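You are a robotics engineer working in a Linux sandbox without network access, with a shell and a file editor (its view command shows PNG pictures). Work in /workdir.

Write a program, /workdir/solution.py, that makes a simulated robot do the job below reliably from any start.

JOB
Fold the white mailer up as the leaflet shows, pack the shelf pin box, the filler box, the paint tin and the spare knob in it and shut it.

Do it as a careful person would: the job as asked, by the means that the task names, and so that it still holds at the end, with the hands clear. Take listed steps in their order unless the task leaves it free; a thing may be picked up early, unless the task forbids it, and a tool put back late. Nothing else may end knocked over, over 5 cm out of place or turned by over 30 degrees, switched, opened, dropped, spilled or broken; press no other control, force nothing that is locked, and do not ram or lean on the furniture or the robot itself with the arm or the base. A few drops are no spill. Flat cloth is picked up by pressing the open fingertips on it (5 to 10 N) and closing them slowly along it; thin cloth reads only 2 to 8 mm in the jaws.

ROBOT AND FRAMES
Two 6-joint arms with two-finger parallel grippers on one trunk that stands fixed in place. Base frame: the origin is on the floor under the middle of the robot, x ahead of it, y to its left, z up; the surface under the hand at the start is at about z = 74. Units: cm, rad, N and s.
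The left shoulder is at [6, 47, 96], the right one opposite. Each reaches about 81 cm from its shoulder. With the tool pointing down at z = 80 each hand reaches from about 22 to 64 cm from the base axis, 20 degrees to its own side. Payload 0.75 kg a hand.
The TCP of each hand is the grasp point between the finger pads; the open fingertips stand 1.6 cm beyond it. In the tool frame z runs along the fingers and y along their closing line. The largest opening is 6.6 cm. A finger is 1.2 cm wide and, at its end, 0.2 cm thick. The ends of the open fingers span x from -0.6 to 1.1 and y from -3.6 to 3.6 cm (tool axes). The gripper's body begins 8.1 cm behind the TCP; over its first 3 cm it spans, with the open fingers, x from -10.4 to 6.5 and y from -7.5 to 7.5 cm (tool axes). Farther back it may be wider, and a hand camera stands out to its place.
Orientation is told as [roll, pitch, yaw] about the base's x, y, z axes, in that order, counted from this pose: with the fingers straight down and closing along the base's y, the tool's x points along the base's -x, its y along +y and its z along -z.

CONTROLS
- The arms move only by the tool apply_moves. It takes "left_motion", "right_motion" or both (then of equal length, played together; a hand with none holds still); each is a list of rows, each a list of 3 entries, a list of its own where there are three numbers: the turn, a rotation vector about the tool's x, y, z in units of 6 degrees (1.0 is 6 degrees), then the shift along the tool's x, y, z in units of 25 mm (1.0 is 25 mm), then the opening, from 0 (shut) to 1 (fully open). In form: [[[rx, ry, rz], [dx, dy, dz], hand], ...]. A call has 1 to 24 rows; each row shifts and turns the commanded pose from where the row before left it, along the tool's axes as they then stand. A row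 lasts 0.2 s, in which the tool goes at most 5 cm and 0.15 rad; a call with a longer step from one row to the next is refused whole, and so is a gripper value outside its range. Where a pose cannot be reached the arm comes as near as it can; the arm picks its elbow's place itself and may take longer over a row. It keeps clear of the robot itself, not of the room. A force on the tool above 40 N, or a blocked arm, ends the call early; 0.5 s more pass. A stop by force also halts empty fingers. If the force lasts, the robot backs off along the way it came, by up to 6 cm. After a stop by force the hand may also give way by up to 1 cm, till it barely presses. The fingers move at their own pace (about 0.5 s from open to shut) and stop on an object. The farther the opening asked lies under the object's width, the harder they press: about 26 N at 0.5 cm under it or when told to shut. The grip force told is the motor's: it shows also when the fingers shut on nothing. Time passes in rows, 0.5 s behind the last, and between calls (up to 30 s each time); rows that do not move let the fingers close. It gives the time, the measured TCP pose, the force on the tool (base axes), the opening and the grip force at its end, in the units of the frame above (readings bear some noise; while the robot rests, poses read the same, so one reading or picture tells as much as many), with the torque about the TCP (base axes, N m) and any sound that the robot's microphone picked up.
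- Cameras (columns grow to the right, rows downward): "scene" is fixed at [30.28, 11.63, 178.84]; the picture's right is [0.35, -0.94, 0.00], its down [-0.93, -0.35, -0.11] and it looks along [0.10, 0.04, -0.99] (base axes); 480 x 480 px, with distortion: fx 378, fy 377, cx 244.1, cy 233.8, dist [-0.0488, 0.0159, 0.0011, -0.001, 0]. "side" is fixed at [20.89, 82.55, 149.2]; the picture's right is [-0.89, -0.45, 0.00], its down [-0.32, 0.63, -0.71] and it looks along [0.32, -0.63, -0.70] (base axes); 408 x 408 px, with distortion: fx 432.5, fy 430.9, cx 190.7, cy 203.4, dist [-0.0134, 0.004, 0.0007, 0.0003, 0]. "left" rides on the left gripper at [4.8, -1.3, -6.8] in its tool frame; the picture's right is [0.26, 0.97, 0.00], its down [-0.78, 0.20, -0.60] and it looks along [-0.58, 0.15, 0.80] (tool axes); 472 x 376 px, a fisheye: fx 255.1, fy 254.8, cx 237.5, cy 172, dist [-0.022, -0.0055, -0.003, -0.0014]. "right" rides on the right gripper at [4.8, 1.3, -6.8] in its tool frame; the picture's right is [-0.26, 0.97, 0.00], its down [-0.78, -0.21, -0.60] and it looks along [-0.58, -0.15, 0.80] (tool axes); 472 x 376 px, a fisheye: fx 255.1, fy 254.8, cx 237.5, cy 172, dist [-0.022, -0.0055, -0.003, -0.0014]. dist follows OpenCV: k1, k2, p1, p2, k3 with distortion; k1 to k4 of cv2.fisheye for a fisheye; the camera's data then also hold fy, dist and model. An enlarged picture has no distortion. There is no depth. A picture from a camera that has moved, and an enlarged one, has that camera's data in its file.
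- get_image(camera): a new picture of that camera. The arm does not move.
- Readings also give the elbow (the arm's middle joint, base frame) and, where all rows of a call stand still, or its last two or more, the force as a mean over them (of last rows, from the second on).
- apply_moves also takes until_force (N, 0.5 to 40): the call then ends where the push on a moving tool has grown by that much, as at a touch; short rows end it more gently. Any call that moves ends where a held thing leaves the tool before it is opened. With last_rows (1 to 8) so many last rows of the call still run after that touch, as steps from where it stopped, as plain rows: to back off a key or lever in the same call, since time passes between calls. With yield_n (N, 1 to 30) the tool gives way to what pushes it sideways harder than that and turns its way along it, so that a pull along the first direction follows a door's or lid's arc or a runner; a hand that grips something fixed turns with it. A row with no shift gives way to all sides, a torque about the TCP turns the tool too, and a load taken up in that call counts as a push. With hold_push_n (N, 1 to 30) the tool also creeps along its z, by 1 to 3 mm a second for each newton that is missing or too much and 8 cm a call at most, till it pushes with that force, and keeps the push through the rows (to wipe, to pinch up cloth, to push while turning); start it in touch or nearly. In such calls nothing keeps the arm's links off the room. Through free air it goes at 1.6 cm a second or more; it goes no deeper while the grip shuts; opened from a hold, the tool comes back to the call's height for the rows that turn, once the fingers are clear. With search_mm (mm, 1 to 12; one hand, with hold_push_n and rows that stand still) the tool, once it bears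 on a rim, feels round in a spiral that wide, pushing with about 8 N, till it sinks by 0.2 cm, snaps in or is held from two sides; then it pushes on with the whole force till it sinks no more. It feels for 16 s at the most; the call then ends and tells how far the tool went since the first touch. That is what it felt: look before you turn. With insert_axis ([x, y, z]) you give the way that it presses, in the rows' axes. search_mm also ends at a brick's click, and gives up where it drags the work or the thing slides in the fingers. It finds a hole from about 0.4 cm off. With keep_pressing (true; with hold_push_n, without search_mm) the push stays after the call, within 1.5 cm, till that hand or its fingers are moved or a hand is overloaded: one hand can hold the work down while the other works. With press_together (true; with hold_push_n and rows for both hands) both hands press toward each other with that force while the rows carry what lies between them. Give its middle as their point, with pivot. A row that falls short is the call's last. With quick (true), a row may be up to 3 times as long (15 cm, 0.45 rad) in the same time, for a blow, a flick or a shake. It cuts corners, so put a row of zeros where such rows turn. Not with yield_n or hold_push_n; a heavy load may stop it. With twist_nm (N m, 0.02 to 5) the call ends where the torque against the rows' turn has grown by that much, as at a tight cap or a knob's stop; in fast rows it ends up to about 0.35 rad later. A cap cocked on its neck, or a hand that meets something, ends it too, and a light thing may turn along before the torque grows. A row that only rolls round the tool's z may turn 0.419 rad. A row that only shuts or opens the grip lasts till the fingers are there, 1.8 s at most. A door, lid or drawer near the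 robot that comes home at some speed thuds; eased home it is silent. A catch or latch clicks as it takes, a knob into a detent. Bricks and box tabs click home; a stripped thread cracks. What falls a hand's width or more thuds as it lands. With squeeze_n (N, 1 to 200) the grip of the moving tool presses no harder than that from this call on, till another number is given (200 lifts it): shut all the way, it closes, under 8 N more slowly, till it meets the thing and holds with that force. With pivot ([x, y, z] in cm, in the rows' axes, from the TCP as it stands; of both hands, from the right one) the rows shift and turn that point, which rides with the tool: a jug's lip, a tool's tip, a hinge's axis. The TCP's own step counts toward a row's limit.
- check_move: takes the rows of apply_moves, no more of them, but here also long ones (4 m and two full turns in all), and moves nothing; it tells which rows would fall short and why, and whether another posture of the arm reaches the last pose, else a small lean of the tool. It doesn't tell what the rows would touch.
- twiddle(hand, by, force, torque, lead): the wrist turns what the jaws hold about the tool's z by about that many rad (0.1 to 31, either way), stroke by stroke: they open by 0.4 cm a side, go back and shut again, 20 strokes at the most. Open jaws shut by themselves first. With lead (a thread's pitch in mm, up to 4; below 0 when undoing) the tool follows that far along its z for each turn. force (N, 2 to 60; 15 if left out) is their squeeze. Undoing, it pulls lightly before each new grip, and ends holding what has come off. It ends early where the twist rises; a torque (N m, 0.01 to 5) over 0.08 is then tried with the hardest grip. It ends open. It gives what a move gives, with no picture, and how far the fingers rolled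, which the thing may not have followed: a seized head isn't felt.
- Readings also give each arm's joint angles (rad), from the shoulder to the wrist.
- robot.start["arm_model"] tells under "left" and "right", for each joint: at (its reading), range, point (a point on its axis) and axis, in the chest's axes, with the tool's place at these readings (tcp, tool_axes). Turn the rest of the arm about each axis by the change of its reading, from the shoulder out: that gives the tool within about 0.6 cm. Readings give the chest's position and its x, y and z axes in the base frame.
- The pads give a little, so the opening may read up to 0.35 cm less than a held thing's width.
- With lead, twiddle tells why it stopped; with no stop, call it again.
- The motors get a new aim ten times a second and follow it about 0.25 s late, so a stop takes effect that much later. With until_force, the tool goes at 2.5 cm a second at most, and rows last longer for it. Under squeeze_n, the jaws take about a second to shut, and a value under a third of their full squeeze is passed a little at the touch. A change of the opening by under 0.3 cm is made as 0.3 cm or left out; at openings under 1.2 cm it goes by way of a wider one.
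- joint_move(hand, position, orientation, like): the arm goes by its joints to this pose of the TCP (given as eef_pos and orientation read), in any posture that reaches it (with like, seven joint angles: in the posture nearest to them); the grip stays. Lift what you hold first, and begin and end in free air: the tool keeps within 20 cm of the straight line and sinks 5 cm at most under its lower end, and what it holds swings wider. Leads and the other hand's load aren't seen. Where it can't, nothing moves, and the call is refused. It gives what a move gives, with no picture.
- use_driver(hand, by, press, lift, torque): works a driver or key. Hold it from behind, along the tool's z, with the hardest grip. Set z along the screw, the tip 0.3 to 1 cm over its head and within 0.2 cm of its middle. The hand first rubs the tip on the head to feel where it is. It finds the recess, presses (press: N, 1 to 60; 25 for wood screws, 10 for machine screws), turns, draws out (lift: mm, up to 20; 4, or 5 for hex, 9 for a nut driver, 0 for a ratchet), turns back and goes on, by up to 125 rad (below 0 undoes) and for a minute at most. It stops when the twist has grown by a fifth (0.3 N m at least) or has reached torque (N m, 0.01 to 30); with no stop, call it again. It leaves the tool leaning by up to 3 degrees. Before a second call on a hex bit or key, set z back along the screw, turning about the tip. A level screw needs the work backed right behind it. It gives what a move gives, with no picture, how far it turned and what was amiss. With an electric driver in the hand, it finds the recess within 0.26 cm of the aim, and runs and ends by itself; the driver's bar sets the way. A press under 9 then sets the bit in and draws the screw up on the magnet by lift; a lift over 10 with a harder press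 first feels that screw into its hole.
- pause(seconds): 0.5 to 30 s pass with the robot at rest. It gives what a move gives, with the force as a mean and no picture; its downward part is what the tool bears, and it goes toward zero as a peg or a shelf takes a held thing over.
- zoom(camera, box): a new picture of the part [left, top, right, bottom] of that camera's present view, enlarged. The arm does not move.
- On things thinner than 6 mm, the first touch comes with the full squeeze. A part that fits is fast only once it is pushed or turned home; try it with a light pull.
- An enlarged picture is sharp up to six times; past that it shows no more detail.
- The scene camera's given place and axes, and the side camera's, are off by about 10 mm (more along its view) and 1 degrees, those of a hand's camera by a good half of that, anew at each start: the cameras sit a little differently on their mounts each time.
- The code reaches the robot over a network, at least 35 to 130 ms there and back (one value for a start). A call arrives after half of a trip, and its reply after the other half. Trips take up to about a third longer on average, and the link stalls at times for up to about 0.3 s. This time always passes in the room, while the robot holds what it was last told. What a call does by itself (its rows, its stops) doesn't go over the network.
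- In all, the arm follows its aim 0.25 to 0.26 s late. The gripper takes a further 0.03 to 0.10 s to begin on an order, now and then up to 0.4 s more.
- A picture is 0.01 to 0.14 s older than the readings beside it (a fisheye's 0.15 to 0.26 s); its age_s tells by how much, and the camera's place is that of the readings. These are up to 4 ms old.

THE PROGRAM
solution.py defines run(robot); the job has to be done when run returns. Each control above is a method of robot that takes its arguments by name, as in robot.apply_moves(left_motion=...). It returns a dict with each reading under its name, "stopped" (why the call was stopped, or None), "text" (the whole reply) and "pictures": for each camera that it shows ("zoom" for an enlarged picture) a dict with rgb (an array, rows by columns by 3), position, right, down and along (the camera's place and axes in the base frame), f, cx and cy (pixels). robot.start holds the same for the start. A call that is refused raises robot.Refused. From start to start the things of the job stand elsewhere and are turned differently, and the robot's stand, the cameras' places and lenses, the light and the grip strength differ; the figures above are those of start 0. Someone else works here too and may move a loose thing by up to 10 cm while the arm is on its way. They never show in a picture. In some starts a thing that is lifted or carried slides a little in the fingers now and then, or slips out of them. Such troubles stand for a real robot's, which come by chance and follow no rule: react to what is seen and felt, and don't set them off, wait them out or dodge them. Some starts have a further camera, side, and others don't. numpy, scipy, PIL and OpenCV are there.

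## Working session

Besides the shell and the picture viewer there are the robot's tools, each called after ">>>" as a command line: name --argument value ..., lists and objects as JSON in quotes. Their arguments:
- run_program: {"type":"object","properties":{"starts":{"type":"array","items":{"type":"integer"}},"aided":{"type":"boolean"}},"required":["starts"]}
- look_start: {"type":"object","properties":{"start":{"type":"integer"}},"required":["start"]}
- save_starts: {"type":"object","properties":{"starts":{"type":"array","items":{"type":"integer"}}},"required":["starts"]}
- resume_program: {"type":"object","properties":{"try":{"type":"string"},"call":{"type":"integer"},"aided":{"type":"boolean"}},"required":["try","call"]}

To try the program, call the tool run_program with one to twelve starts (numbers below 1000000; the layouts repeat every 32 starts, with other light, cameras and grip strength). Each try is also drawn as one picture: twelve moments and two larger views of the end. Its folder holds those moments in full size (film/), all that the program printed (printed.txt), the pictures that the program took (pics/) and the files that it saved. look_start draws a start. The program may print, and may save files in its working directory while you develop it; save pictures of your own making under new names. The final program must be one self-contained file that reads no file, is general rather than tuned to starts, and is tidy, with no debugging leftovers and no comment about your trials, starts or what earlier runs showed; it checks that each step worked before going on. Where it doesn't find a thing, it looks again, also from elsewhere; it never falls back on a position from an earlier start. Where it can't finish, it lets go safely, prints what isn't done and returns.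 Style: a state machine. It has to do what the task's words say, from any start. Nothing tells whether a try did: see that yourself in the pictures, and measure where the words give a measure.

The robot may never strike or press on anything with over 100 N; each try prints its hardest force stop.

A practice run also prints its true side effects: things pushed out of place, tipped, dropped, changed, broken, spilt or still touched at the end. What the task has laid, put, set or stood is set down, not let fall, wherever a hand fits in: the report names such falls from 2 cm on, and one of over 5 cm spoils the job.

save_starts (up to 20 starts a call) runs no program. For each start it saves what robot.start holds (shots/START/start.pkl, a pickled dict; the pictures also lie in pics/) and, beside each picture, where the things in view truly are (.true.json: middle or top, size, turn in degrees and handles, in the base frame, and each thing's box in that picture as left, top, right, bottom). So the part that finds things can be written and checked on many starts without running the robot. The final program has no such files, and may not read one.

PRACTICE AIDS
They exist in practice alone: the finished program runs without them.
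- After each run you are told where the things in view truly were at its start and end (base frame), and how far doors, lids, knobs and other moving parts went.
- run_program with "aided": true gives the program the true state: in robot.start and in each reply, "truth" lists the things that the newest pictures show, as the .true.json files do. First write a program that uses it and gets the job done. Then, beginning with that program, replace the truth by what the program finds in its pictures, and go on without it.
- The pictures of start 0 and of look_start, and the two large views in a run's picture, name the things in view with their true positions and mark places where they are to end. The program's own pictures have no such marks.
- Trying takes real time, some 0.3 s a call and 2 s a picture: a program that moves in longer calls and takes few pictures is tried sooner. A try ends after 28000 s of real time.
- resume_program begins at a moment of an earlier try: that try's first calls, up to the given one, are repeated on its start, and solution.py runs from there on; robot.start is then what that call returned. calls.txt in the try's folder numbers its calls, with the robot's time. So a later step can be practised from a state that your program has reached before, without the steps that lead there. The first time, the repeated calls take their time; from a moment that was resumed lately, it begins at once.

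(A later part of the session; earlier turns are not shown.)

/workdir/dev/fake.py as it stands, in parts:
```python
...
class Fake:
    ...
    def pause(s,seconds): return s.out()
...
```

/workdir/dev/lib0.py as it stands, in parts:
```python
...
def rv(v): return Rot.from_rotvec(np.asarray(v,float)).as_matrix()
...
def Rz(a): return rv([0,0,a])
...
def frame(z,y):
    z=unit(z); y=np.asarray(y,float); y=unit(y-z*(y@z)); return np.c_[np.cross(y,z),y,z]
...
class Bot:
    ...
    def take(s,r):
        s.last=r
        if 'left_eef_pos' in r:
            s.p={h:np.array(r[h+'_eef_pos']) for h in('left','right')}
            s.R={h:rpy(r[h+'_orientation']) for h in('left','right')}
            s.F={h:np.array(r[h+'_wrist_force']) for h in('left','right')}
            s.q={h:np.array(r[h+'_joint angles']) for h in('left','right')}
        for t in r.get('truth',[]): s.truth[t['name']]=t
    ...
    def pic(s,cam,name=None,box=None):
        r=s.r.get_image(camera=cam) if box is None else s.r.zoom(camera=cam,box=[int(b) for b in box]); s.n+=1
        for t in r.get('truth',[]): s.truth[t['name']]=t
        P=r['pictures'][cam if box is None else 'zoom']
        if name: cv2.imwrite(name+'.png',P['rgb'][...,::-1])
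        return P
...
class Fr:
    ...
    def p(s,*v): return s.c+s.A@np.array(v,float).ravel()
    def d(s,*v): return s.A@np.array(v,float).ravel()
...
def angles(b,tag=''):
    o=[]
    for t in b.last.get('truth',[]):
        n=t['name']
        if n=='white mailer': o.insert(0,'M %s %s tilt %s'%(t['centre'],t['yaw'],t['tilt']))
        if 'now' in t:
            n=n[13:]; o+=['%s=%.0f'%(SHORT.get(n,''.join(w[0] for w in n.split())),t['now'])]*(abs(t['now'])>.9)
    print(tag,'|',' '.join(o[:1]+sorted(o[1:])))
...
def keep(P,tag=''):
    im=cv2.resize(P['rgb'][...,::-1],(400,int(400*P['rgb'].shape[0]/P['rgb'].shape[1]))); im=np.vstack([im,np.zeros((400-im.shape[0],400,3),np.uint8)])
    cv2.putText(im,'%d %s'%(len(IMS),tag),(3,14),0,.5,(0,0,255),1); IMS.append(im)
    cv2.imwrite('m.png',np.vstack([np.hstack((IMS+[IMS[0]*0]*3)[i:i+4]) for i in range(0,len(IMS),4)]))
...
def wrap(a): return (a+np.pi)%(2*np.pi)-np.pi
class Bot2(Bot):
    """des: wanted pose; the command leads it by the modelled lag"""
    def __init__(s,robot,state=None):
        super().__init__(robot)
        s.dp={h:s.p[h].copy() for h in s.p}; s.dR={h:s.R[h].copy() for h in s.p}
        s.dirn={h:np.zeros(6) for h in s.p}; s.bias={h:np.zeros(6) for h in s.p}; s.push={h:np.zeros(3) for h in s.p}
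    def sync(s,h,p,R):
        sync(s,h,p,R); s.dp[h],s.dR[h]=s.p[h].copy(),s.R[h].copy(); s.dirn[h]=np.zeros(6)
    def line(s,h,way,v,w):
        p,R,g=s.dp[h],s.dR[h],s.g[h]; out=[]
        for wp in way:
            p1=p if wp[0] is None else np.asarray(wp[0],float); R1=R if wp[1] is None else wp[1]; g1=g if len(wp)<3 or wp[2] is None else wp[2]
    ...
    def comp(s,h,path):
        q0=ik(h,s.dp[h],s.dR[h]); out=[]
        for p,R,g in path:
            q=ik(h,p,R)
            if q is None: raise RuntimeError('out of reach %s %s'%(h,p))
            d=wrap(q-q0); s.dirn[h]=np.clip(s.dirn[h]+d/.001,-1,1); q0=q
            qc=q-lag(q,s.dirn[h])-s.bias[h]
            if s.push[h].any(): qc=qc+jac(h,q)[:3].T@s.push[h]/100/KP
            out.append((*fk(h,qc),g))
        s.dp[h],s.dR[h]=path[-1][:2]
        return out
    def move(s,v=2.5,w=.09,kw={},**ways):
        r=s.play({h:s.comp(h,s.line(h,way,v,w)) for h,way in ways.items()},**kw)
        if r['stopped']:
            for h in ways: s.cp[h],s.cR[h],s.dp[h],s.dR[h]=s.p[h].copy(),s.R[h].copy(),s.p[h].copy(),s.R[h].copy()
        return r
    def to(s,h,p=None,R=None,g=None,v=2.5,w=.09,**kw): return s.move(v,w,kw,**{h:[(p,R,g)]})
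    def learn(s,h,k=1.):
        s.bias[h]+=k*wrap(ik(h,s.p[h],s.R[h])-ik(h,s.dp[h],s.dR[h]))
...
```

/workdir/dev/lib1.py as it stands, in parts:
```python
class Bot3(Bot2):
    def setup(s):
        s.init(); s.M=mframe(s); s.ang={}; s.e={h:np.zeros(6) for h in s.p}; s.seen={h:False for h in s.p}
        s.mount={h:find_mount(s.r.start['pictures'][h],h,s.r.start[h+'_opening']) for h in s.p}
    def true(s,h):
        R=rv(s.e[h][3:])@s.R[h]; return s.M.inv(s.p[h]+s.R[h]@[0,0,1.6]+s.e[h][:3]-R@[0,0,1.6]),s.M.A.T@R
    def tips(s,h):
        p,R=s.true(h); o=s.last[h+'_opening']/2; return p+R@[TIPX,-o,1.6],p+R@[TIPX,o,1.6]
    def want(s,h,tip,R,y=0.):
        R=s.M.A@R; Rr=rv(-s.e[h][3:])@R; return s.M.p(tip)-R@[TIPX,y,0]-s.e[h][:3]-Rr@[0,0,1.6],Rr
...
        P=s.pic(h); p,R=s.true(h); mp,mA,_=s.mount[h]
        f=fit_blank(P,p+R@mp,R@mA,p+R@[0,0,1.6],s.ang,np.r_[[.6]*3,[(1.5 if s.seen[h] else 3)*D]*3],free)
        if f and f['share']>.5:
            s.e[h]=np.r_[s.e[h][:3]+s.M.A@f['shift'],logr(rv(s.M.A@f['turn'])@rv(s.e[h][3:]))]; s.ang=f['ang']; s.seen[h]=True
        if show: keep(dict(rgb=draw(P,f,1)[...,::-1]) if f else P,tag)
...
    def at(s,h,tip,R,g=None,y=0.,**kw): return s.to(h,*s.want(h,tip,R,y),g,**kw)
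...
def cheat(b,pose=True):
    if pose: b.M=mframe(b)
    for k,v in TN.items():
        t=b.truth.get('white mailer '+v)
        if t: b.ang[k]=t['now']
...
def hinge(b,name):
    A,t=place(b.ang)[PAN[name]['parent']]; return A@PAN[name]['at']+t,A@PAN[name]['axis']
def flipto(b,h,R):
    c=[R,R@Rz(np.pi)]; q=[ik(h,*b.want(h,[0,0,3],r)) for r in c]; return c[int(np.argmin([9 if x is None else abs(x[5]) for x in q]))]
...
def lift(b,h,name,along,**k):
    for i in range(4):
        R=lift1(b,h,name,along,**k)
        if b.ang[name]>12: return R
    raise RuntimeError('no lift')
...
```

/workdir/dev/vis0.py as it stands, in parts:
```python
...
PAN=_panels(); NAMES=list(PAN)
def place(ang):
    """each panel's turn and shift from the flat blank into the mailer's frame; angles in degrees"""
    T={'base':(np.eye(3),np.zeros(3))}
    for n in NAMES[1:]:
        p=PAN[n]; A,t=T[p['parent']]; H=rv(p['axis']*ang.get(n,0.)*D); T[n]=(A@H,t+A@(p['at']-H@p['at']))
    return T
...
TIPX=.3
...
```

```bash
cd /workdir && cat dev/vis0.py
```

```text
# ---- blank model
HALF=0.15
def _panels():
    P={}
    def add(name,parent,at,out,cuts,poly=None):
        out=np.array([*out,0.]); poly=np.array(poly if poly is not None else [p for c in cuts for p in c],float)
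        P[name]=dict(parent=parent,at=np.array([*at,HALF]),out=out,axis=np.cross(out,[0,0,1.]),cuts=[np.array(c,float) for c in cuts],poly=cv2.convexHull(poly.astype(np.float32))[:,0].astype(float))
    def flip(c,sx,sy): return [(sx*x,sy*y) for x,y in (c if sx*sy>0 else c[::-1])]
    slot=[(7.97,1.72),(7.97,3.98),(8.43,3.98),(8.43,1.72),(7.97,1.72)]
    add('base',None,(0,0),(1,0),[flip(slot,a,b) for a in(1,-1) for b in(1,-1)],[(8.83,5.4),(-8.83,5.4),(-8.83,-5.4),(8.83,-5.4)])
    notch=[(-1.08*np.cos(t),-11.2+1.08*np.sin(t)) for t in np.linspace(0,np.pi,7)]
    add('front','base',(0,-5.4),(0,-1),[[(-8.5,-11.2)]+notch+[(8.5,-11.2)]],[(8.5,-5.4),(-8.5,-5.4),(-8.5,-11.2),(8.5,-11.2)])
    add('back','base',(0,5.4),(0,1),[],[(8.5,5.4),(-8.5,5.4),(-8.5,11.2),(8.5,11.2)])
    add('lid','back',(0,11.2),(0,1),[],[(7.75,11.2),(-7.75,11.2),(-7.75,21.7),(7.75,21.7)])
    t=[(7.31,21.85),(7.27,25.03),(6.96,25.97),(6.12,26.76),(5.04,27.05)]
    add('tuck','lid',(0,21.7),(0,1),[t+flip(t,-1,1)])
    ear=[(8.6,5.77),(13.16,5.77),(13.53,6.14),(13.54,9.44),(11.05,10.86),(8.6,11.04)]
    wing=[(7.82,11.57),(8.70,11.77),(9.75,12.38),(10.75,13.31),(11.77,14.61),(12.66,16.0),(12.68,19.42),(7.82,21.13)]
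    inner=[(15.31,-5.12),(20.99,-4.83),(20.99,-3.69),(21.28,-3.6),(21.28,-2.07),(20.99,-1.98),(20.99,1.98),(21.28,2.07),(21.28,3.6),(20.99,3.69),(20.99,4.83),(15.31,5.12)]
    for s,n in((1,'R'),(-1,'L')):
        add('earF'+n,'front',(s*8.49,-8),(s,0),[flip(ear,s,-1)])
        add('earB'+n,'back',(s*8.49,8),(s,0),[flip(ear,s,1)])
        add('wing'+n,'lid',(s*7.75,16),(s,0),[flip(wing,s,1)])
        add('outer'+n,'base',(s*8.83,0),(s,0),[flip([(8.83,-5.55),(14.7,-5.55)],s,1),flip([(14.7,5.55),(8.83,5.55)],s,1)])
        add('top'+n,'outer'+n,(s*14.64,0),(s,0),[],flip([(14.64,-5.15),(15.31,-5.15),(15.31,5.15),(14.64,5.15)],s,1))
        add('inner'+n,'top'+n,(s*15.31,0),(s,0),[flip(inner,s,1)])
    return P
PAN=_panels(); NAMES=list(PAN)
def place(ang):
    """each panel's turn and shift from the flat blank into the mailer's frame; angles in degrees"""
    T={'base':(np.eye(3),np.zeros(3))}
    for n in NAMES[1:]:
        p=PAN[n]; A,t=T[p['parent']]; H=rv(p['axis']*ang.get(n,0.)*D); T[n]=(A@H,t+A@(p['at']-H@p['at']))
    return T
def _samples(step=.35):
    X,N,I=[],[],[]
    for i,n in enumerate(NAMES):
        for c in PAN[n]['cuts']:
            for a,b in zip(c[:-1],c[1:]):
                L=np.linalg.norm(b-a); d=(b-a)/L
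                if L<.4: continue
                k=max(1,int(L/step))
                for f in (np.arange(k)+.5)/k: X.append([*(a+f*(b-a)),HALF]); N.append([d[1],-d[0],0]); I.append(i)
    return np.array(X),np.array(N),np.array(I)
SX,SN,SI=_samples()
def stack(T): return np.array([T[n][0] for n in NAMES]),np.array([T[n][1] for n in NAMES])
def hits(T,eye,X):
    """where along the rays from the eye (0) through X (1) each panel is met; inf where it is not"""
    out=np.full((len(NAMES),len(X)),np.inf)
    for j,n in enumerate(NAMES):
        A,t=T[n]; e=A.T@(eye-t); d=(X-eye)@A; poly=PAN[n]['poly']; ed=np.roll(poly,-1,0)-poly
        for z in (0,2*HALF):
            s=(z-e[2])/(d[:,2]+1e-12); q=e[:2]+s[:,None]*d[:,:2]
            ins=((ed[:,0]*(q[:,None,1]-poly[:,1])-ed[:,1]*(q[:,None,0]-poly[:,0]))>=0).all(1)&(s>0)
            out[j]=np.where(ins,np.minimum(out[j],s),out[j])
    return out
def lens(P,X):
    """pixels of points given in the camera's axes"""
    x,y,z=X[...,0],X[...,1],X[...,2]; m=P.get('model'); k=P.get('dist')
    if m=='fisheye':
        r=np.hypot(x,y)+1e-9; t=np.minimum(np.arctan2(r,z),1.45); t2=t*t; sc=t*(1+t2*(k[0]+t2*(k[1]+t2*(k[2]+t2*k[3]))))/r; u,v=x*sc,y*sc
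    else:
        z=np.maximum(z,1e-3); u,v=x/z,y/z
        if m=='radial':
            r2=np.minimum(u*u+v*v,2); g=1+r2*(k[0]+r2*(k[1]+r2*k[4])); u,v=u*g+2*k[2]*u*v+k[3]*(r2+2*u*u),v*g+k[2]*(r2+2*v*v)+2*k[3]*u*v
    return np.stack([P['cx']+P['f']*u,P['cy']+P.get('fy',P['f'])*v],-1)
def camaxes(P):
    u,_,vt=np.linalg.svd(np.c_[P['right'],P['down'],P['along']]); return u@vt
def grab(im,uv):
    sh=uv.shape[:-1]; q=uv.reshape(-1,2).astype(np.float32); n=len(q); q=np.vstack([q,np.zeros((-n%256+256*(n==0),2),np.float32)]).reshape(-1,256,2)
    o=cv2.remap(im,q,None,cv2.INTER_LINEAR,borderMode=cv2.BORDER_REPLICATE); return o.reshape(-1,*im.shape[2:])[:n].reshape(*sh,*im.shape[2:])
def steps(im,ok,uv,nrm,reach,floor=12.):
    """the best fall in brightness along each normal: its offset in pixels and its strength"""
    s=np.arange(-reach-1.5,reach+1.6,.5); q=uv[:,None]+s[None,:,None]*nrm[:,None]; v=grab(im,q)
    fall=v[:,:-4]-v[:,4:]; g=fall/(v[:,:-4]+floor); s=s[2:-2]
    g=g*(grab(ok,q[:,2:-2])>.99); peak=(fall[:,1:-1]>=fall[:,:-2])&(fall[:,1:-1]>fall[:,2:])
    sc=np.where(peak,np.minimum(g[:,1:-1],.35)*np.exp(-.5*(s[1:-1]/reach)**2),0); i=sc.argmax(1)+1; r=np.arange(len(uv))
    a,b,c=fall[r,i-1],fall[r,i],fall[r,i+1]
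    return s[i]+.25*np.clip((a-c)/(a-2*b+c-1e-6),-1,1),np.where(sc.max(1)>0,g[r,i],0)
def solve(resid,x,sig,x0,w,scale,its=3):
    """robust least squares with a prior; gives the values and their covariance"""
    for _ in range(its):
        r=resid(x); J=np.stack([(resid(x+e)-r)/1e-3 for e in np.diag(sig*1e-3)],1)
        k=w/(1+(r/scale)**2)**2/scale**2; H=(J.T*k)@J+np.eye(len(x))
        x=x-sig*np.linalg.solve(H,(J.T*k)@r+(x-x0)/sig)
    return x,np.linalg.inv(H)*np.outer(sig,sig)
def clear_of_robot(rgb,fisheye):
    dark=(rgb.max(2)<.3*np.percentile(rgb.max(2),90)).astype(np.uint8); el=lambda n:cv2.getStructuringElement(cv2.MORPH_ELLIPSE,(n,n))
    ok=1-cv2.dilate(cv2.morphologyEx(dark,cv2.MORPH_OPEN,el(11)),el(9)); ok[:3]=ok[-3:]=0; ok[:,:3]=ok[:,-3:]=0
    return ok.astype(np.float32)
def loadpic(f):
    import json
    P=json.load(open(f+'.json')); P={k:np.array(v) if isinstance(v,list) else v for k,v in P.items()}; P['rgb']=cv2.imread(f+'.png')[...,::-1].copy(); return P
MOUNT={}
for h,s in(('left',1),('right',-1)):
    MOUNT[h]=(np.array([4.8,-1.3*s,-6.8]),camaxes(dict(right=[.26*s,.97,0],down=[-.78,.205*s,-.6],along=[-.58,.15*s,.8])))
TIPX=.3
def finger_lines(half):
    X,T,N=[],[],[]
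    for s in(1,-1):
        for a,b,n in (((-.34,s*half,1.6),(.34,s*half,1.6),(0,-s,0)),((-.557,s*(half+.019),1.4),(-2.593,s*(half+.576),-4.4),(-1,-s,0)),((.571,s*(half+.382),1.2),(1.243,s*(half+1.714),-2.),(1,0,.3))):
            X+=list(np.linspace(a,b,12)+[TIPX,0,0]); T+=[unit(np.subtract(b,a))]*12; N+=[n]*12
    return np.array(X),np.array(T),np.array(N,float)
def across(uv,along,outward):
    t=along-uv; n=np.c_[t[:,1],-t[:,0]]; n/=np.linalg.norm(n,axis=1)[:,None]+1e-12
    return n*np.where(((outward-uv)*n).sum(1)<0,-1,1)[:,None]
def find_mount(P,h,opening):
    """the camera's place and axes in the tool frame, from the open fingers' outline"""
    p0,A0=MOUNT[h]; X,T,N=finger_lines(opening/2); im=P['rgb'].max(2).astype(np.float32)
    see=lambda x,X:lens(P,(X-p0-x[:3])@(A0@rv(x[3:])))
    x=np.zeros(6); n=-across(see(x,X),see(x,X+.01*T),see(x,X+.01*N))
    gr=np.stack(np.meshgrid(*[np.arange(-1.8,1.81,.2)]*3),-1).reshape(-1,3); uv=lens(P,(X[None]-p0-gr[:,None])@A0); li=np.log(cv2.GaussianBlur(im,(0,0),1.5)+15)
    x[:3]=gr[np.minimum(grab(li,uv-4*n)-grab(li,uv+4*n),.8).sum(1).argmax()]
    for reach in(8,5,3,3):
        uv=see(x,X); n=-across(uv,see(x,X+.01*T),see(x,X+.01*N)); o,g=steps(im,np.ones_like(im),uv,n,reach); q=uv+o[:,None]*n
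        res=lambda x:((see(x,X)-q)*n).sum(1)
        x,_=solve(res,x,np.r_[[.6]*3,[.6*D]*3],0,(g>.2)*1.,max(.6,reach/2-1))
    return p0+x[:3],A0@rv(x[3:]),float(np.mean((abs(res(x))<1)&(g>.2)))
def rims(ang,eye):
    """the points on the cut edges, on the face that the eye sees, and whether they are in sight"""
    T=place(ang); A,t=stack(T); A,t=A[SI],t[SI]; mid=np.einsum('nij,nj->ni',A,SX)+t; up=A[:,:,2]
    ray=eye-mid; ray/=np.linalg.norm(ray,axis=1)[:,None]; c=(ray*up).sum(1); X0=SX+np.outer(np.sign(c)*HALF,[0,0,1])
    H=hits(T,eye,mid+up*(np.sign(c)*HALF)[:,None]); H[SI,np.arange(len(SI))]=np.inf
    return X0,(H.min(0)>.995)&(abs(c)>.12)
def fit_blank(P,eye,C,pivot,ang,sig,free={},coarse=True,dbg=None):
    """eye, C: the camera's place and axes in the mailer's frame as believed. Gives the turn (about pivot) and shift that correct them, and the free hinges' angles."""
    im=P['rgb'][...,2].astype(np.float32); im=cv2.GaussianBlur(im,(0,0),.6); ok=clear_of_robot(P['rgb'],True); keys=list(free)
    def cam(x): Q=rv(x[3:6]); return pivot+x[:3]+Q@(eye-pivot),Q@C
    def angs(x): return {**ang,**dict(zip(keys,x[6:]))}
    def see(x,X,I):
        A,t=stack(place(angs(x))); e,Cx=cam(x); return lens(P,(np.einsum('nij,nj->ni',A[I],X)+t[I]-e)@Cx)
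    def sight(x):
        X,vis=rims(angs(x),cam(x)[0]); uv=see(x,X,SI); vis&=grab(ok,uv)>.99; X,N,I,uv=X[vis],SN[vis],SI[vis],uv[vis]
        al=see(x,X+.01*np.cross([0,0,1],N),I); return X,I,uv,across(uv,al,see(x,X+.01*N,I)),np.clip(np.linalg.norm(al-uv,axis=1)*35/4,0,1)
    x0=np.r_[np.zeros(6),[ang.get(k,0.) for k in keys]]; sig=np.r_[sig,[free[k] for k in keys]]; x=x0.copy(); starts=[x0]
    if coarse:
        X,I,uv,n,w=sight(x); li=np.log(cv2.GaussianBlur(im,(0,0),2.5)+15); Jm=np.stack([(see(x+e,X,I)-uv)/.1 for e in np.diag(sig*.1)],-1)
        rng=np.random.default_rng(0); Z=rng.normal(size=(2500,len(x)))*1.2
        for k in range(3):
            U=uv+np.einsum('nij,kj->kni',Jm,Z); sc=((np.clip(grab(li,U-4*n)-grab(li,U+4*n),0,.6)*grab(ok,U))@w)-.5*(Z**2).sum(1)*.3
            top=Z[np.argsort(-sc)[:25]]; Z=np.vstack([top,np.repeat(top,40,0)+rng.normal(size=(1000,len(x)))*.4/(k+1)])
        starts=[x0+top[i]*sig for i in(0,8,20)]+[x0]
    best=None
    for x in starts:
        for reach in(12,8,5,3,2):
            X,I,uv,n,w=sight(x)
            if len(X)<10: break
            o,g=steps(im,ok,uv,n,reach); q=uv+o[:,None]*n; wt=w*np.clip((g-.06)/.12,0,1)
            res=lambda x:((see(x,X,I)-q)*n).sum(1)
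            x,cov=solve(res,x,sig,x0,wt*.25,max(.7,reach/2.5),2)
        else:
            good=wt*np.exp(-res(x)**2); sc=good.sum()-.3*w.sum()-.5*(((x-x0)/sig)**2).sum()
            if best is None or sc>best['score']: best=dict(score=sc,share=good.sum()/w.sum(),n=good.sum(),shift=x[:3],turn=x[3:6],ang=angs(x),sd=np.sqrt(np.diag(cov)),cam=cam(x),uv=see(x,X,I),good=good)
    return best
def draw(P,f,sc=2):
    im=cv2.resize(P['rgb'][...,::-1],None,fx=sc,fy=sc,interpolation=cv2.INTER_CUBIC)
    for u,g in zip(f['uv'],f['good']): cv2.circle(im,tuple(int(v) for v in u*sc+(sc-1)/2+.5),1,(0,200,0) if g>.2 else (0,0,255),-1)
    return im
```

```bash
cd /workdir && cat dev/lib1.py dev/e1.py dev/b.sh dev/fake.py
```

```text
class Bot3(Bot2):
    def setup(s):
        s.init(); s.M=mframe(s); s.ang={}; s.e={h:np.zeros(6) for h in s.p}; s.seen={h:False for h in s.p}
        s.mount={h:find_mount(s.r.start['pictures'][h],h,s.r.start[h+'_opening']) for h in s.p}
    def true(s,h):
        R=rv(s.e[h][3:])@s.R[h]; return s.M.inv(s.p[h]+s.R[h]@[0,0,1.6]+s.e[h][:3]-R@[0,0,1.6]),s.M.A.T@R
    def tips(s,h):
        p,R=s.true(h); o=s.last[h+'_opening']/2; return p+R@[TIPX,-o,1.6],p+R@[TIPX,o,1.6]
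    def want(s,h,tip,R,y=0.):
        R=s.M.A@R; Rr=rv(-s.e[h][3:])@R; return s.M.p(tip)-R@[TIPX,y,0]-s.e[h][:3]-Rr@[0,0,1.6],Rr
    def look(s,h,free={},tag='',show=True,say=True):
        P=s.pic(h); p,R=s.true(h); mp,mA,_=s.mount[h]
        f=fit_blank(P,p+R@mp,R@mA,p+R@[0,0,1.6],s.ang,np.r_[[.6]*3,[(1.5 if s.seen[h] else 3)*D]*3],free)
        if f and f['share']>.5:
            s.e[h]=np.r_[s.e[h][:3]+s.M.A@f['shift'],logr(rv(s.M.A@f['turn'])@rv(s.e[h][3:]))]; s.ang=f['ang']; s.seen[h]=True
        if show: keep(dict(rgb=draw(P,f,1)[...,::-1]) if f else P,tag)
        if say: print('  look',tag,'%.2f'%f['share'] if f else None,*s.tips(h),{k:round(s.ang.get(k,0)) for k in free},'F',s.F[h],'g',s.last[h+'_grasp_force'],end=' '); angles(s)
    def at(s,h,tip,R,g=None,y=0.,**kw): return s.to(h,*s.want(h,tip,R,y),g,**kw)
TN={'front':'front wall','back':'back wall','lid':'lid','tuck':'tuck flap'}
for s_,w_ in(('L','left'),('R','right')):
    TN.update({'earF'+s_:w_+' front ear','earB'+s_:w_+' back ear','wing'+s_:w_+' lid wing','outer'+s_:w_+' outer wall','top'+s_:w_+' wall top','inner'+s_:w_+' inner wall'})
def cheat(b,pose=True):
    if pose: b.M=mframe(b)
    for k,v in TN.items():
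        t=b.truth.get('white mailer '+v)
        if t: b.ang[k]=t['now']
def onpanel(b,name,pt,ang=None):
    A,t=place({**b.ang,**(ang or {})})[name]; return A@np.array(pt,float)+t,A
def hinge(b,name):
    A,t=place(b.ang)[PAN[name]['parent']]; return A@PAN[name]['at']+t,A@PAN[name]['axis']
def flipto(b,h,R):
    c=[R,R@Rz(np.pi)]; q=[ik(h,*b.want(h,[0,0,3],r)) for r in c]; return c[int(np.argmin([9 if x is None else abs(x[5]) for x in q]))]
def lift1(b,h,name,along,t1=50,sq=11,pu=14,flip=None,back=.4):
    cheat(b); P=PAN[name]; out=P['out']; ax=P['axis']; A=P['at']+ax*along-out*back; A[2]=.3
    R=rv(-ax*2.4*D)@frame([0,0,-1],-out); R=flipto(b,h,R) if flip is None else R@Rz(np.pi*flip); sd=-np.sign(R[:,1]@out)
    b.glide(h,*b.want(h,A+[0,0,8],R,3.3*sd),1); b.learn(h); b.look(h,show=False,say=False)
    b.at(h,A+[0,0,1.2],R,1,3.3*sd); b.learn(h); b.look(h,show=False,say=False)
    b.push[h]=np.array([0,0,-pu]); b.at(h,A,R,1,3.3*sd,v=.3)
    b.move(kw=dict(squeeze_n=sq),**{h:[(None,None,.4)]*5}); b.look(h,tag='shut'); o=b.last[h+'_opening']/2
    A=b.tips(h)[int(sd>0)]; A[2]=.3
    b.move(w=.1,**{h:[(*b.want(h,A+[0,0,.15*np.sin(t*D)],rv(ax*t*D)@R,o*sd),None) for t in np.arange(5,t1+1,5)]}); angles(b,'lifted %.2f'%b.last[h+'_opening'])
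    R=rv(ax*t1*D)@R; b.push[h]=np.zeros(3)
    b.move(kw=dict(squeeze_n=200),**{h:[(*b.want(h,A+[0,0,.5],R,3.3*sd),1),(None,None,1),(*b.want(h,A+[0,0,3]-R[:,2]*2,R,3.3*sd),1)]}); cheat(b); b.look(h,{name:5},'away')
    return R
def lift(b,h,name,along,**k):
    for i in range(4):
        R=lift1(b,h,name,along,**k)
        if b.ang[name]>12: return R
    raise RuntimeError('no lift')
def turn(b,h,name,to,w=.1):
    c,ax=hinge(b,name); p,R=b.true(h); tip=p+R@[TIPX,0,1.6]; d=to-b.ang[name]; n=int(abs(d)/5)+1
    b.move(w=w,**{h:[(*b.want(h,c+rv(ax*t*D)@(tip-c),rv(ax*t*D)@R),None) for t in np.arange(1,n+1)*d/n]})
def pinch(b,h,tip,R,g=.45,back=3.5,sq=10,free={}):
    b.glide(h,*b.want(h,tip-R[:,2]*back+[0,0,3],R),g); b.learn(h); b.look(h,free,show=False,say=False)
    b.move(**{h:[(*b.want(h,tip-R[:,2]*back,R),g),(*b.want(h,tip,R),g)]},v=1.5); b.look(h,free,'over')
    b.move(kw=dict(squeeze_n=sq),**{h:[(None,None,0)]*6}); cheat(b); angles(b,'pinched %.2f'%b.last[h+'_opening'])
def letgo(b,h,g=.5):
    b.move(kw=dict(squeeze_n=200),**{h:[(None,None,g)]*3}); cheat(b); angles(b,'opened')
def run(robot):
    b=Bot3(robot); b.setup(); h='left'
    for i,(a,sq,pu,ya) in enumerate([(1.6,8,10,-4.85),(2.6,4,10,-4.85),(2.6,8,10,-4.85),(1.6,8,10,-6.5),(2.6,8,10,-6.5)]):
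        cheat(b); x=-4; w0=b.ang['front']; o=min(3.3,(ya+11.5)/2)
        R=frame([0,np.sin(a*D),-np.cos(a*D)],[0,1,0]); A=np.array([x,ya,.3])
        b.glide(h,*b.want(h,A+[0,0,3],R,o),o/3.3); b.learn(h)
        if i==0: b.look(h,show=False,say=False)
        b.at(h,A+[0,0,1.2],R,None,o); b.learn(h); b.look(h,show=False,say=False)
        b.push[h]=np.array([0,0,-pu]); b.at(h,A,R,None,o,v=.3); print('a',a,'sq',sq,'ya',ya)
        def rep(t):
            cheat(b,False); b.look(h,show=False,say=False); B,A=b.tips(h)
            print('  t %s B %s A %s F %.0f g %.1f op %.2f wall %.1f edge z %.2f'%(t,B[1:],A[1:],b.F[h][2],b.last['left_grasp_force'],b.last['left_opening'],b.ang['front'],.15+5.8*np.sin(b.ang['front']*D)))
        rep('press')
        b.move(kw=dict(squeeze_n=sq),left=[(None,None,.4)]*5); rep('shut'); o=b.last['left_opening']/2
        p,R=b.dp[h].copy(),b.dR[h].copy(); C=b.M.p(x,-5.4,.15)-b.e[h][:3]; d0=b.dirn[h].copy(); q0=ik(h,p,R)
        for t in(.7,1.4,2.1,2.8,4,6,9,12):
            T=rv(b.M.d(-t*D,0,0)); q=ik(h,C+T@(p-C),T@R); s=d0.copy(); s[3:]=np.sign(q-q0)[3:]
            qc=q-lag(q,s)-b.bias[h]+jac(h,q)[:3].T@b.push[h]/100/KP; b.play({h:[(*fk(h,qc),.4)]}); b.dp[h],b.dR[h]=fk(h,q); rep(t)
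            if b.last['left_opening']<2*o-1: break
        b.push[h]=np.zeros(3); b.move(kw=dict(squeeze_n=200),left=[(b.dp[h]+[0,0,.4],None,1),(None,None,1),(b.dp[h]+[0,0,3],None,1)])
cd /workdir; cat dev/lib0.py dev/vis0.py dev/lib1.py dev/e1.py > solution.py; python dev/fake.py $1 2>&1 | grep -v '^  look' | grep -A12 -E 'FAKE|Traceback' | grep -v ' | M ' | tail -${2:-8}
"""kinematic stand-in, only to catch python errors before a real try"""
import sys,pickle,json,runpy,os,numpy as np
sys.path.insert(0,'/workdir/dev')
import lib0 as L
class Fake:
    class Refused(Exception): pass
    def __init__(s,n):
        s.start=pickle.load(open(f'/workdir/shots/{n}/start.pkl','rb')); T={}
        for c in ('scene','side','left','right'):
            for t in json.load(open(f'/workdir/shots/{n}/pics/000_{c}.true.json'))['things']: T[t['name']]=t
        s.start['truth']=list(T.values()); s.st=dict(s.start); s.st['pictures']={}
        s.p={h:np.array(s.start[h+'_eef_pos']) for h in('left','right')}; s.R={h:L.rpy(s.start[h+'_orientation']) for h in s.p}; s.n=0
    def out(s):
        s.n+=1
        for h in s.p:
            s.st[h+'_eef_pos']=list(s.p[h]); s.st[h+'_orientation']=list(L.to_rpy(s.R[h])); q=L.ik(h,s.p[h],s.R[h])
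            if q is None: print('FAKE unreachable',h,s.p[h])
            elif q[4]>2.19 or q[4]<.08 or abs(q[3])>3.05 or abs(q[5])>3.05 or q[2]>3.1: print('FAKE limit',h,q)
        return dict(s.st)
    def apply_moves(s,**k):
        for h in s.p:
            rows=k.get(h+'_motion') or []
            assert len(rows)<=24
            for r,d,g in rows:
                assert np.linalg.norm(d)<=2 and np.linalg.norm(r)*6*L.D<=.15 and 0<=g<=1,(r,d,g)
                s.p[h]=s.p[h]+s.R[h]@d*2.5; s.R[h]=s.R[h]@L.rv(np.array(r)*6*L.D); s.st[h+'_opening']=g*6.6; s.st['time']+=.2
        return s.out()
    def joint_move(s,hand,position,orientation,like=None): s.p[hand]=np.array(position); s.R[hand]=L.rpy(orientation); return s.out()
    def pause(s,seconds): return s.out()
    def get_image(s,camera): return {'pictures':{camera:s.start['pictures'][camera]},'stopped':None}
    def zoom(s,camera,box): return {'pictures':{'zoom':s.start['pictures'][camera]},'stopped':None}
os.chdir('/workdir/tmp'); f=Fake(int(sys.argv[1])); runpy.run_path('/workdir/solution.py')['run'](f); print('FAKE ok',f.n,'calls',f.st['time'])
```

```bash
cd /workdir && python - <<'E'
import re
s=open('dev/lib0.py').read()
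s=s.replace("d=wrap(q-q0); s.dirn[h]=np.clip(s.dirn[h]+d/.001,-1,1); q0=q","d=wrap(q-q0); d[:3]*=not s.frozen; s.dirn[h]=np.clip(s.dirn[h]+d/.001,-1,1); q0=q")
s=s.replace('''    """des: wanted pose; the command leads it by the modelled lag"""\n''','''    """des: wanted pose; the command leads it by the modelled lag"""\n    frozen=False\n''')
open('dev/lib0.py','w').write(s)
s=open('dev/lib1.py').read()
a=s.index('def lift1'); e=s.index('def lift(')
s=s[:a]+'''def lift1(b,h,name,along,t1=38,sq=7,pu=10,flip=None,back=.55,tilt=2.6,up=None):
    cheat(b); P=PAN[name]; out=P['out']; ax=P['axis']; A=P['at']+ax*along-out*back; A[2]=.3
    if up is not None: A=np.array(up,float)
    R=rv(-ax*tilt*D)@frame([0,0,-1],-out); R=flipto(b,h,R) if flip is None else R@Rz(np.pi*flip); sd=-np.sign(R[:,1]@out)
    b.glide(h,*b.want(h,A+[0,0,7],R,3.3*sd),1); b.learn(h); b.look(h,show=False,say=False)
    b.at(h,A+[0,0,1.2],R,1,3.3*sd); b.learn(h); b.look(h,show=False,say=False)
    b.push[h]=np.array([0,0,-pu]); b.at(h,A,R,1,3.3*sd,v=.3); b.frozen=True
    b.move(kw=dict(squeeze_n=sq),**{h:[(None,None,.4)]*5}); b.look(h,tag='shut'); o=b.last[h+'_opening']/2
    A=b.tips(h)[int(sd>0)]; A[2]=.3; p,R=b.dp[h].copy(),b.dR[h].copy(); C=p+R@[TIPX,o*sd,1.6]; wa=b.M.A@ax
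    for ts in ([2,5,9,14],np.linspace(19,t1,5)):
        b.move(w=.1,**{h:[(C+rv(wa*t*D)@(p-C)+[0,0,.15*np.sin(t*D)],rv(wa*t*D)@R,None) for t in ts]}); angles(b,'lifted %.2f F %s'%(b.last[h+'_opening'],b.F[h]))
        if b.last[h+'_opening']<2*o-1.2: break
    b.push[h]=np.zeros(3); b.frozen=False; p,R=b.dp[h].copy(),b.dR[h].copy()
    b.move(kw=dict(squeeze_n=200),**{h:[(p+[0,0,.5],R,1),(None,None,1),(p+[0,0,3]-R[:,2]*2,R,1)]}); cheat(b); b.look(h,{name:5},'away')
    return b.M.A.T@R
'''+s[e:]
a=s.index('def turn'); 
s=s[:a]+'''def astride(b,h,name,along,t,s=3.3,flip=0,lean=0):
    c,ax=hinge(b,name); A=place(b.ang)[PAN[name]['parent']][0]; u=rv(ax*t*D)@A@PAN[name]['out']; n=np.cross(ax,u)
    R=frame(rv(n*lean*D)@-u,n)@Rz(np.pi*flip); return c+ax*along+u*s,R
def turn(b,h,name,d,w=.1,up=0.):
    c,ax=hinge(b,name); p,R=b.dp[h].copy(),b.dR[h].copy(); C=b.M.p(c)-b.e[h][:3]; wa=rv(-b.e[h][3:])@b.M.A@ax; n=int(abs(d)/5)+1
    tp,tR=b.true(h); C=b.p[h]+b.R[h]@tR.T@(c-tp)
    b.move(w=w,**{h:[(C+rv(wa*t*D)@(p-C)+[0,0,up],rv(wa*t*D)@R,None) for t in np.arange(1,n+1)*d/n]}); cheat(b); angles(b,'turned F %s'%b.F[h])
def pinch(b,h,tip,R,g=.45,back=3.5,sq=10,free={},show=True):
    b.glide(h,*b.want(h,tip-R[:,2]*back+[0,0,1.5],R),g); b.learn(h); b.look(h,free,show=False,say=False)
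    b.move(**{h:[(*b.want(h,tip-R[:,2]*back,R),g),(*b.want(h,tip,R),g)]},v=1.5); b.look(h,free,'over',show=show)
    b.move(kw=dict(squeeze_n=sq),**{h:[(None,None,0)]*6}); cheat(b); angles(b,'pinched %.2f'%b.last[h+'_opening'])
def letgo(b,h,g=.6,back=0):
    b.move(kw=dict(squeeze_n=200),**{h:[(None,None,g)]*3+[(b.dp[h]-b.dR[h][:,2]*back,None,g)]*(back>0)}); cheat(b); angles(b,'opened')
'''
open('dev/lib1.py','w').write(s)
E
cat > dev/e1.py <<'E'
def run(robot):
    b=Bot3(robot); b.setup(); h='left'
    R=lift(b,h,'front',0,back=1.0,flip=0); fl=0
    tip,R2=astride(b,h,'front',4,48)
    if R2[:,0]@R[:,0]<0: fl=1
    tip,R=astride(b,h,'front',4,48,flip=fl)
    pinch(b,h,tip,R,g=.85,free={'front':5}); turn(b,h,'front',42,up=.1); b.look(h,{'front':5},'90'); letgo(b,h,.8)
    b.take(robot.pause(seconds=5)); print(b.truth['white mailer front wall']['now'])
    b.move(kw=dict(squeeze_n=10),left=[(None,None,0)]*6); angles(b,'repinch')
    turn(b,h,'front',22); letgo(b,h,.8); b.take(robot.pause(seconds=5)); print(b.truth['white mailer front wall']['now'])
    letgo(b,h,.8,4)
    tip,R=astride(b,h,'front',0,90,s=2,flip=fl); pinch(b,h,tip,R,g=.6,back=5,sq=26,free={'front':5})
    for i in range(3):
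        b.to(h,b.dp[h]+[0,0,2.5]); angles(b,'up'); print([(t['name'][13:],t['now']) for t in b.last['truth'] if 'now' in t and abs(t['now'])>.05])
    keep(b.pic('side') if 'side' in robot.start['pictures'] else b.pic('scene'))
    b.to(h,b.dp[h]-[0,0,7.5]); letgo(b,h,.8,5); b.look(h,{'front':5},'end')
E
sed -i 's/^    raise RuntimeError(.no lift.)/    print("NO LIFT"); return R/' dev/lib1.py; sh dev/b.sh 29
```

```text
FAKE ok 49 calls 43.200000000000074
```

>>> run_program --starts '[29]' --aided true

```text
start 29: the program ran to its end; ended at 117 s after 70 calls; force stops 0; side effects: none; picture: runs/024_start29/film.png
truly, at the start (base frame, cm): white mailer middle [46.4, 25.6, 74.1], turned -66.0 degrees; shelf pin box middle [46.0, -19.1, 75.4], turned 152.0 degrees; white mailer inside top [46.8, 25.8, 74.3], turned -66.0 degrees; filler box middle [39.9, -14.3, 75.3], turned -125.0 degrees; paint tin middle [51.1, -10.9, 75.5], turned 148.0 degrees; spare knob middle [44.9, -6.6, 75.5], turned 148.0 degrees; white mailer front wall middle [38.9, 22.2, 74.1], turned to 0.0 degrees (shut 90.0, open 0.0); white mailer right front ear middle [43.4, 12.3, 74.1], turned to -0.0 degrees (shut 90.0, open 0.0); white mailer right outer wall middle [51.3, 14.9, 74.1], turned to -0.0 degrees (shut 90.0, open 0.0); white mailer left front ear middle [34.5, 32.1, 74.1], turned to -0.0 degrees (shut 90.0, open 0.0); white mailer right wall top middle [52.6, 11.9, 74.1], turned to 0.0 degrees (shut 90.0, open 0.0); white mailer left outer wall middle [41.6, 36.3, 74.1], turned to -0.0 degrees (shut 90.0, open 0.0); white mailer back wall middle [54.0, 29.0, 74.1], turned to -0.0 degrees (shut 90.0, open 0.0); white mailer right inner wall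 middle [53.9, 9.0, 74.1], turned to 0.0 degrees (shut 90.0, open 0.0); white mailer right back ear middle [58.3, 19.1, 74.1], turned to 0.0 degrees (shut 90.0, open 0.0); shallow blue tray middle [45.4, -13.0, 74.7], turned 148.0 degrees
truly, at the end (base frame, cm): white mailer middle [47.6, 24.8, 74.2], turned -65.0 degrees; shelf pin box middle [46.0, -19.1, 75.4], turned 152.0 degrees; white mailer inside top [48.0, 25.0, 74.3], turned -65.0 degrees; filler box middle [39.9, -14.3, 75.3], turned -125.0 degrees; paint tin middle [51.1, -10.9, 75.5], turned 148.0 degrees; spare knob middle [44.9, -6.6, 75.5], turned 148.0 degrees; white mailer front wall middle [40.1, 21.4, 74.2], turned to 1.0 degrees (shut 90.0, open 0.0); white mailer right front ear middle [44.8, 11.6, 74.2], turned to 0.1 degrees (shut 90.0, open 0.0); white mailer left front ear middle [35.7, 31.3, 74.2], turned to 0.1 degrees (shut 90.0, open 0.0); white mailer right outer wall middle [52.5, 14.2, 74.2], turned to 0.1 degrees (shut 90.0, open 0.0); white mailer left outer wall middle [42.7, 35.5, 74.2], turned to 0.1 degrees (shut 90.0, open 0.0); white mailer back wall middle [55.2, 28.3, 74.1], turned to -0.0 degrees (shut 90.0, open 0.0); white mailer right wall top middle [53.9, 11.2, 74.2], turned to 0.0 degrees (shut 90.0, open 0.0); white mailer left wall top middle [41.4, 38.5, 74.2], turned to 0.0 degrees (shut 90.0, open 0.0); white mailer right back ear middle [59.6, 18.4, 74.2], turned to 0.0 degrees (shut 90.0, open 0.0); white mailer left back ear middle [50.5, 38.1, 74.2], turned to 0.0 degrees (shut 90.0, open 0.0)
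truly, parts that move: white mailer front wall turns from 90 (shut) to 0 (open) degrees: 0 at the start, 0 to 15.9 on the way, 1 at the end; white mailer right front ear turns from 90 (shut) to 0 (open) degrees: -0 at the start, -0 to 0.1 on the way, 0.1 at the end; white mailer right outer wall turns from 90 (shut) to 0 (open) degrees: -0 at the start, -0 to 0.1 on the way, 0.1 at the end; white mailer left front ear turns from 90 (shut) to 0 (open) degrees: -0 at the start, -0 to 0.1 on the way, 0.1 at the end; white mailer right wall top turns from 90 (shut) to 0 (open) degrees: 0 at the start, 0 to 0 on the way, 0 at the end; white mailer left outer wall turns from 90 (shut) to 0 (open) degrees: -0 at the start, -0 to 0.1 on the way, 0.1 at the end; white mailer back wall turns from 90 (shut) to 0 (open) degrees: -0 at the start, -0 to -0 on the way, -0 at the end; white mailer right inner wall turns from 90 (shut) to 0 (open) degrees: 0 at the start, 0 to 0 on the way, -0 at the end
tilt 0 F=15
lifted 3.48 F [-5.2  1.2  7.9] | M [46.8, 25.3, 74.2] -66.0 tilt 0
  look away 0.94 [ 0.17 -8.74  8.61] [ 0.49 -3.34  4.82] {'front': 1} F [-0.6  0.3 -4.2] g 0.1  | M [47.0, 25.2, 74.2] -66.0 tilt 0
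  look shut 0.92 [ -0.55 -11.14   0.12] [-0.65 -4.72  0.34] {} F [-10.9   8.1  23.2] g 4.8  | M [47.1, 25.2, 74.1] -66.0 tilt 0
lifted 4.63 F [-4.9  6.2 13. ] | M [47.1, 25.0, 74.2] -66.0 tilt 0 F=1
  look away 0.92 [  0.01 -10.81   6.56] [ 0.21 -4.35  5.23] {'front': 1} F [-1.1  0.1 -5. ] g 0.1  | M [47.3, 24.9, 74.2] -65.0 tilt 0 F=1
  look shut 0.91 [ -0.4  -10.6    0.14] [-0.54 -4.85  0.35] {} F [-4.8  5.  18.7] g 6.6  | M [47.3, 24.9, 74.2] -65.0 tilt 0 F=1
lifted 5.69 F [-11.9   5.7  21.5] | M [47.3, 24.9, 74.1] -65.0 tilt 0 F=16
lifted 3.21 F [-4.8  1.6  8.3] | M [47.2, 24.9, 74.2] -66.0 tilt 0 F=1
  look away 0.93 [ 0.16 -8.92  8.84] [ 0.47 -3.53  5.08] {'front': 1} F [-0.3 -0.1 -4. ] g 0.0  | M [47.6, 24.8, 74.2] -65.0 tilt 0 F=1
NO LIFT
  look over 0.79 [-4.29 -9.42  0.8 ] [-4.28 -5.24  4.64] {'front': 1} F [-4.3  3.8  4.4] g 0.2  | M [47.6, 24.8, 74.2] -65.0 tilt 0 F=1
pinched 0.00 | M [47.6, 24.8, 74.2] -65.0 tilt 0 F=1
turned F [-6.9  4.1  1.6] | M [47.6, 24.8, 74.2] -65.0 tilt 0 F=1
  look 90 0.92 [-3.07 -5.24  3.68] [-3.07 -5.24  3.68] {'front': -1} F [-6.9  4.1  1.6] g 16.2  | M [47.6, 24.8, 74.2] -65.0 tilt 0 F=1
opened | M [47.6, 24.8, 74.2] -65.0 tilt 0 F=1
1.0
repinch | M [47.6, 24.8, 74.2] -65.0 tilt 0 F=1
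turned F [-9.2  3.   2.3] | M [47.6, 24.8, 74.2] -65.0 tilt 0 F=1
opened | M [47.6, 24.8, 74.2] -65.0 tilt 0 F=1
1.0
opened | M [47.6, 24.8, 74.2] -65.0 tilt 0 F=1
  look over 0.92 [-0.11 -7.1   2.05] [-0.18 -3.12  2.08] {'front': 2} F [ 2.3 -0.2  3.3] g 0.1  | M [47.6, 24.8, 74.2] -65.0 tilt 0 F=1
pinched 0.00 | M [47.6, 24.8, 74.2] -65.0 tilt 0 F=1
up | M [47.6, 24.8, 74.2] -65.0 tilt 0 F=1
[('front wall', 1.0), ('right front ear', 0.1), ('left front ear', 0.1), ('right outer wall', 0.1), ('left outer wall', 0.1)]
up | M [47.6, 24.8, 74.2] -65.0 tilt 0 F=1
[('front wall', 1.0), ('right front ear', 0.1), ('left front ear', 0.1), ('right outer wall', 0.1), ('left outer wall', 0.1)]
up | M [47.6, 24.8, 74.2] -65.0 tilt 0 F=1
[('front wall', 1.0), ('right front ear', 0.1), ('left front ear', 0.1), ('right outer wall', 0.1), ('left outer wall', 0.1)]
opened | M [47.6, 24.8, 74.2] -65.0 tilt 0 F=1
  look end 0.90 [ 0.3  -8.1   6.77] [ 0.27 -2.88  6.8 ] {'front': 1} F [-0.9  0.6 -4.7] g 0.1  | M [47.6, 24.8, 74.2] -65.0 tilt 0 F=1
```

```bash
cd /workdir && head -14 runs/024_start29/printed.txt
```

```text
  look shut 0.92 [ -0.41 -10.61   0.12] [-0.54 -4.68  0.34] {} F [-4.4  4.8 22.2] g 4.4  | M [46.4, 25.6, 74.1] -66.0 tilt 0
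lifted 4.56 F [-2.5  7.  14.3] | M [46.4, 25.4, 74.2] -66.0 tilt 0
  look away 0.94 [  0.02 -10.57   6.57] [ 0.15 -4.14  5.26] {'front': 0} F [ 0.9 -2.1 -3.2] g 0.1  | M [46.8, 25.3, 74.2] -66.0 tilt 0
  look shut 0.93 [ -0.42 -10.6    0.1 ] [-0.6  -4.74  0.35] {} F [-6.3  4.1 21.2] g 5.0  | M [46.9, 25.3, 74.1] -66.0 tilt 0
lifted 5.80 F [-8.9  4.  17.4] | M [46.9, 25.3, 74.1] -66.0 tilt 0 F=15
lifted 3.48 F [-5.2  1.2  7.9] | M [46.8, 25.3, 74.2] -66.0 tilt 0
  look away 0.94 [ 0.17 -8.74  8.61] [ 0.49 -3.34  4.82] {'front': 1} F [-0.6  0.3 -4.2] g 0.1  | M [47.0, 25.2, 74.2] -66.0 tilt 0
  look shut 0.92 [ -0.55 -11.14   0.12] [-0.65 -4.72  0.34] {} F [-10.9   8.1  23.2] g 4.8  | M [47.1, 25.2, 74.1] -66.0 tilt 0
lifted 4.63 F [-4.9  6.2 13. ] | M [47.1, 25.0, 74.2] -66.0 tilt 0 F=1
  look away 0.92 [  0.01 -10.81   6.56] [ 0.21 -4.35  5.23] {'front': 1} F [-1.1  0.1 -5. ] g 0.1  | M [47.3, 24.9, 74.2] -65.0 tilt 0 F=1
  look shut 0.91 [ -0.4  -10.6    0.14] [-0.54 -4.85  0.35] {} F [-4.8  5.  18.7] g 6.6  | M [47.3, 24.9, 74.2] -65.0 tilt 0 F=1
lifted 5.69 F [-11.9   5.7  21.5] | M [47.3, 24.9, 74.1] -65.0 tilt 0 F=16
lifted 3.21 F [-4.8  1.6  8.3] | M [47.2, 24.9, 74.2] -66.0 tilt 0 F=1
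  look away 0.93 [ 0.16 -8.92  8.84] [ 0.47 -3.53  5.08] {'front': 1} F [-0.3 -0.1 -4. ] g 0.0  | M [47.6, 24.8, 74.2] -65.0 tilt 0 F=1
```

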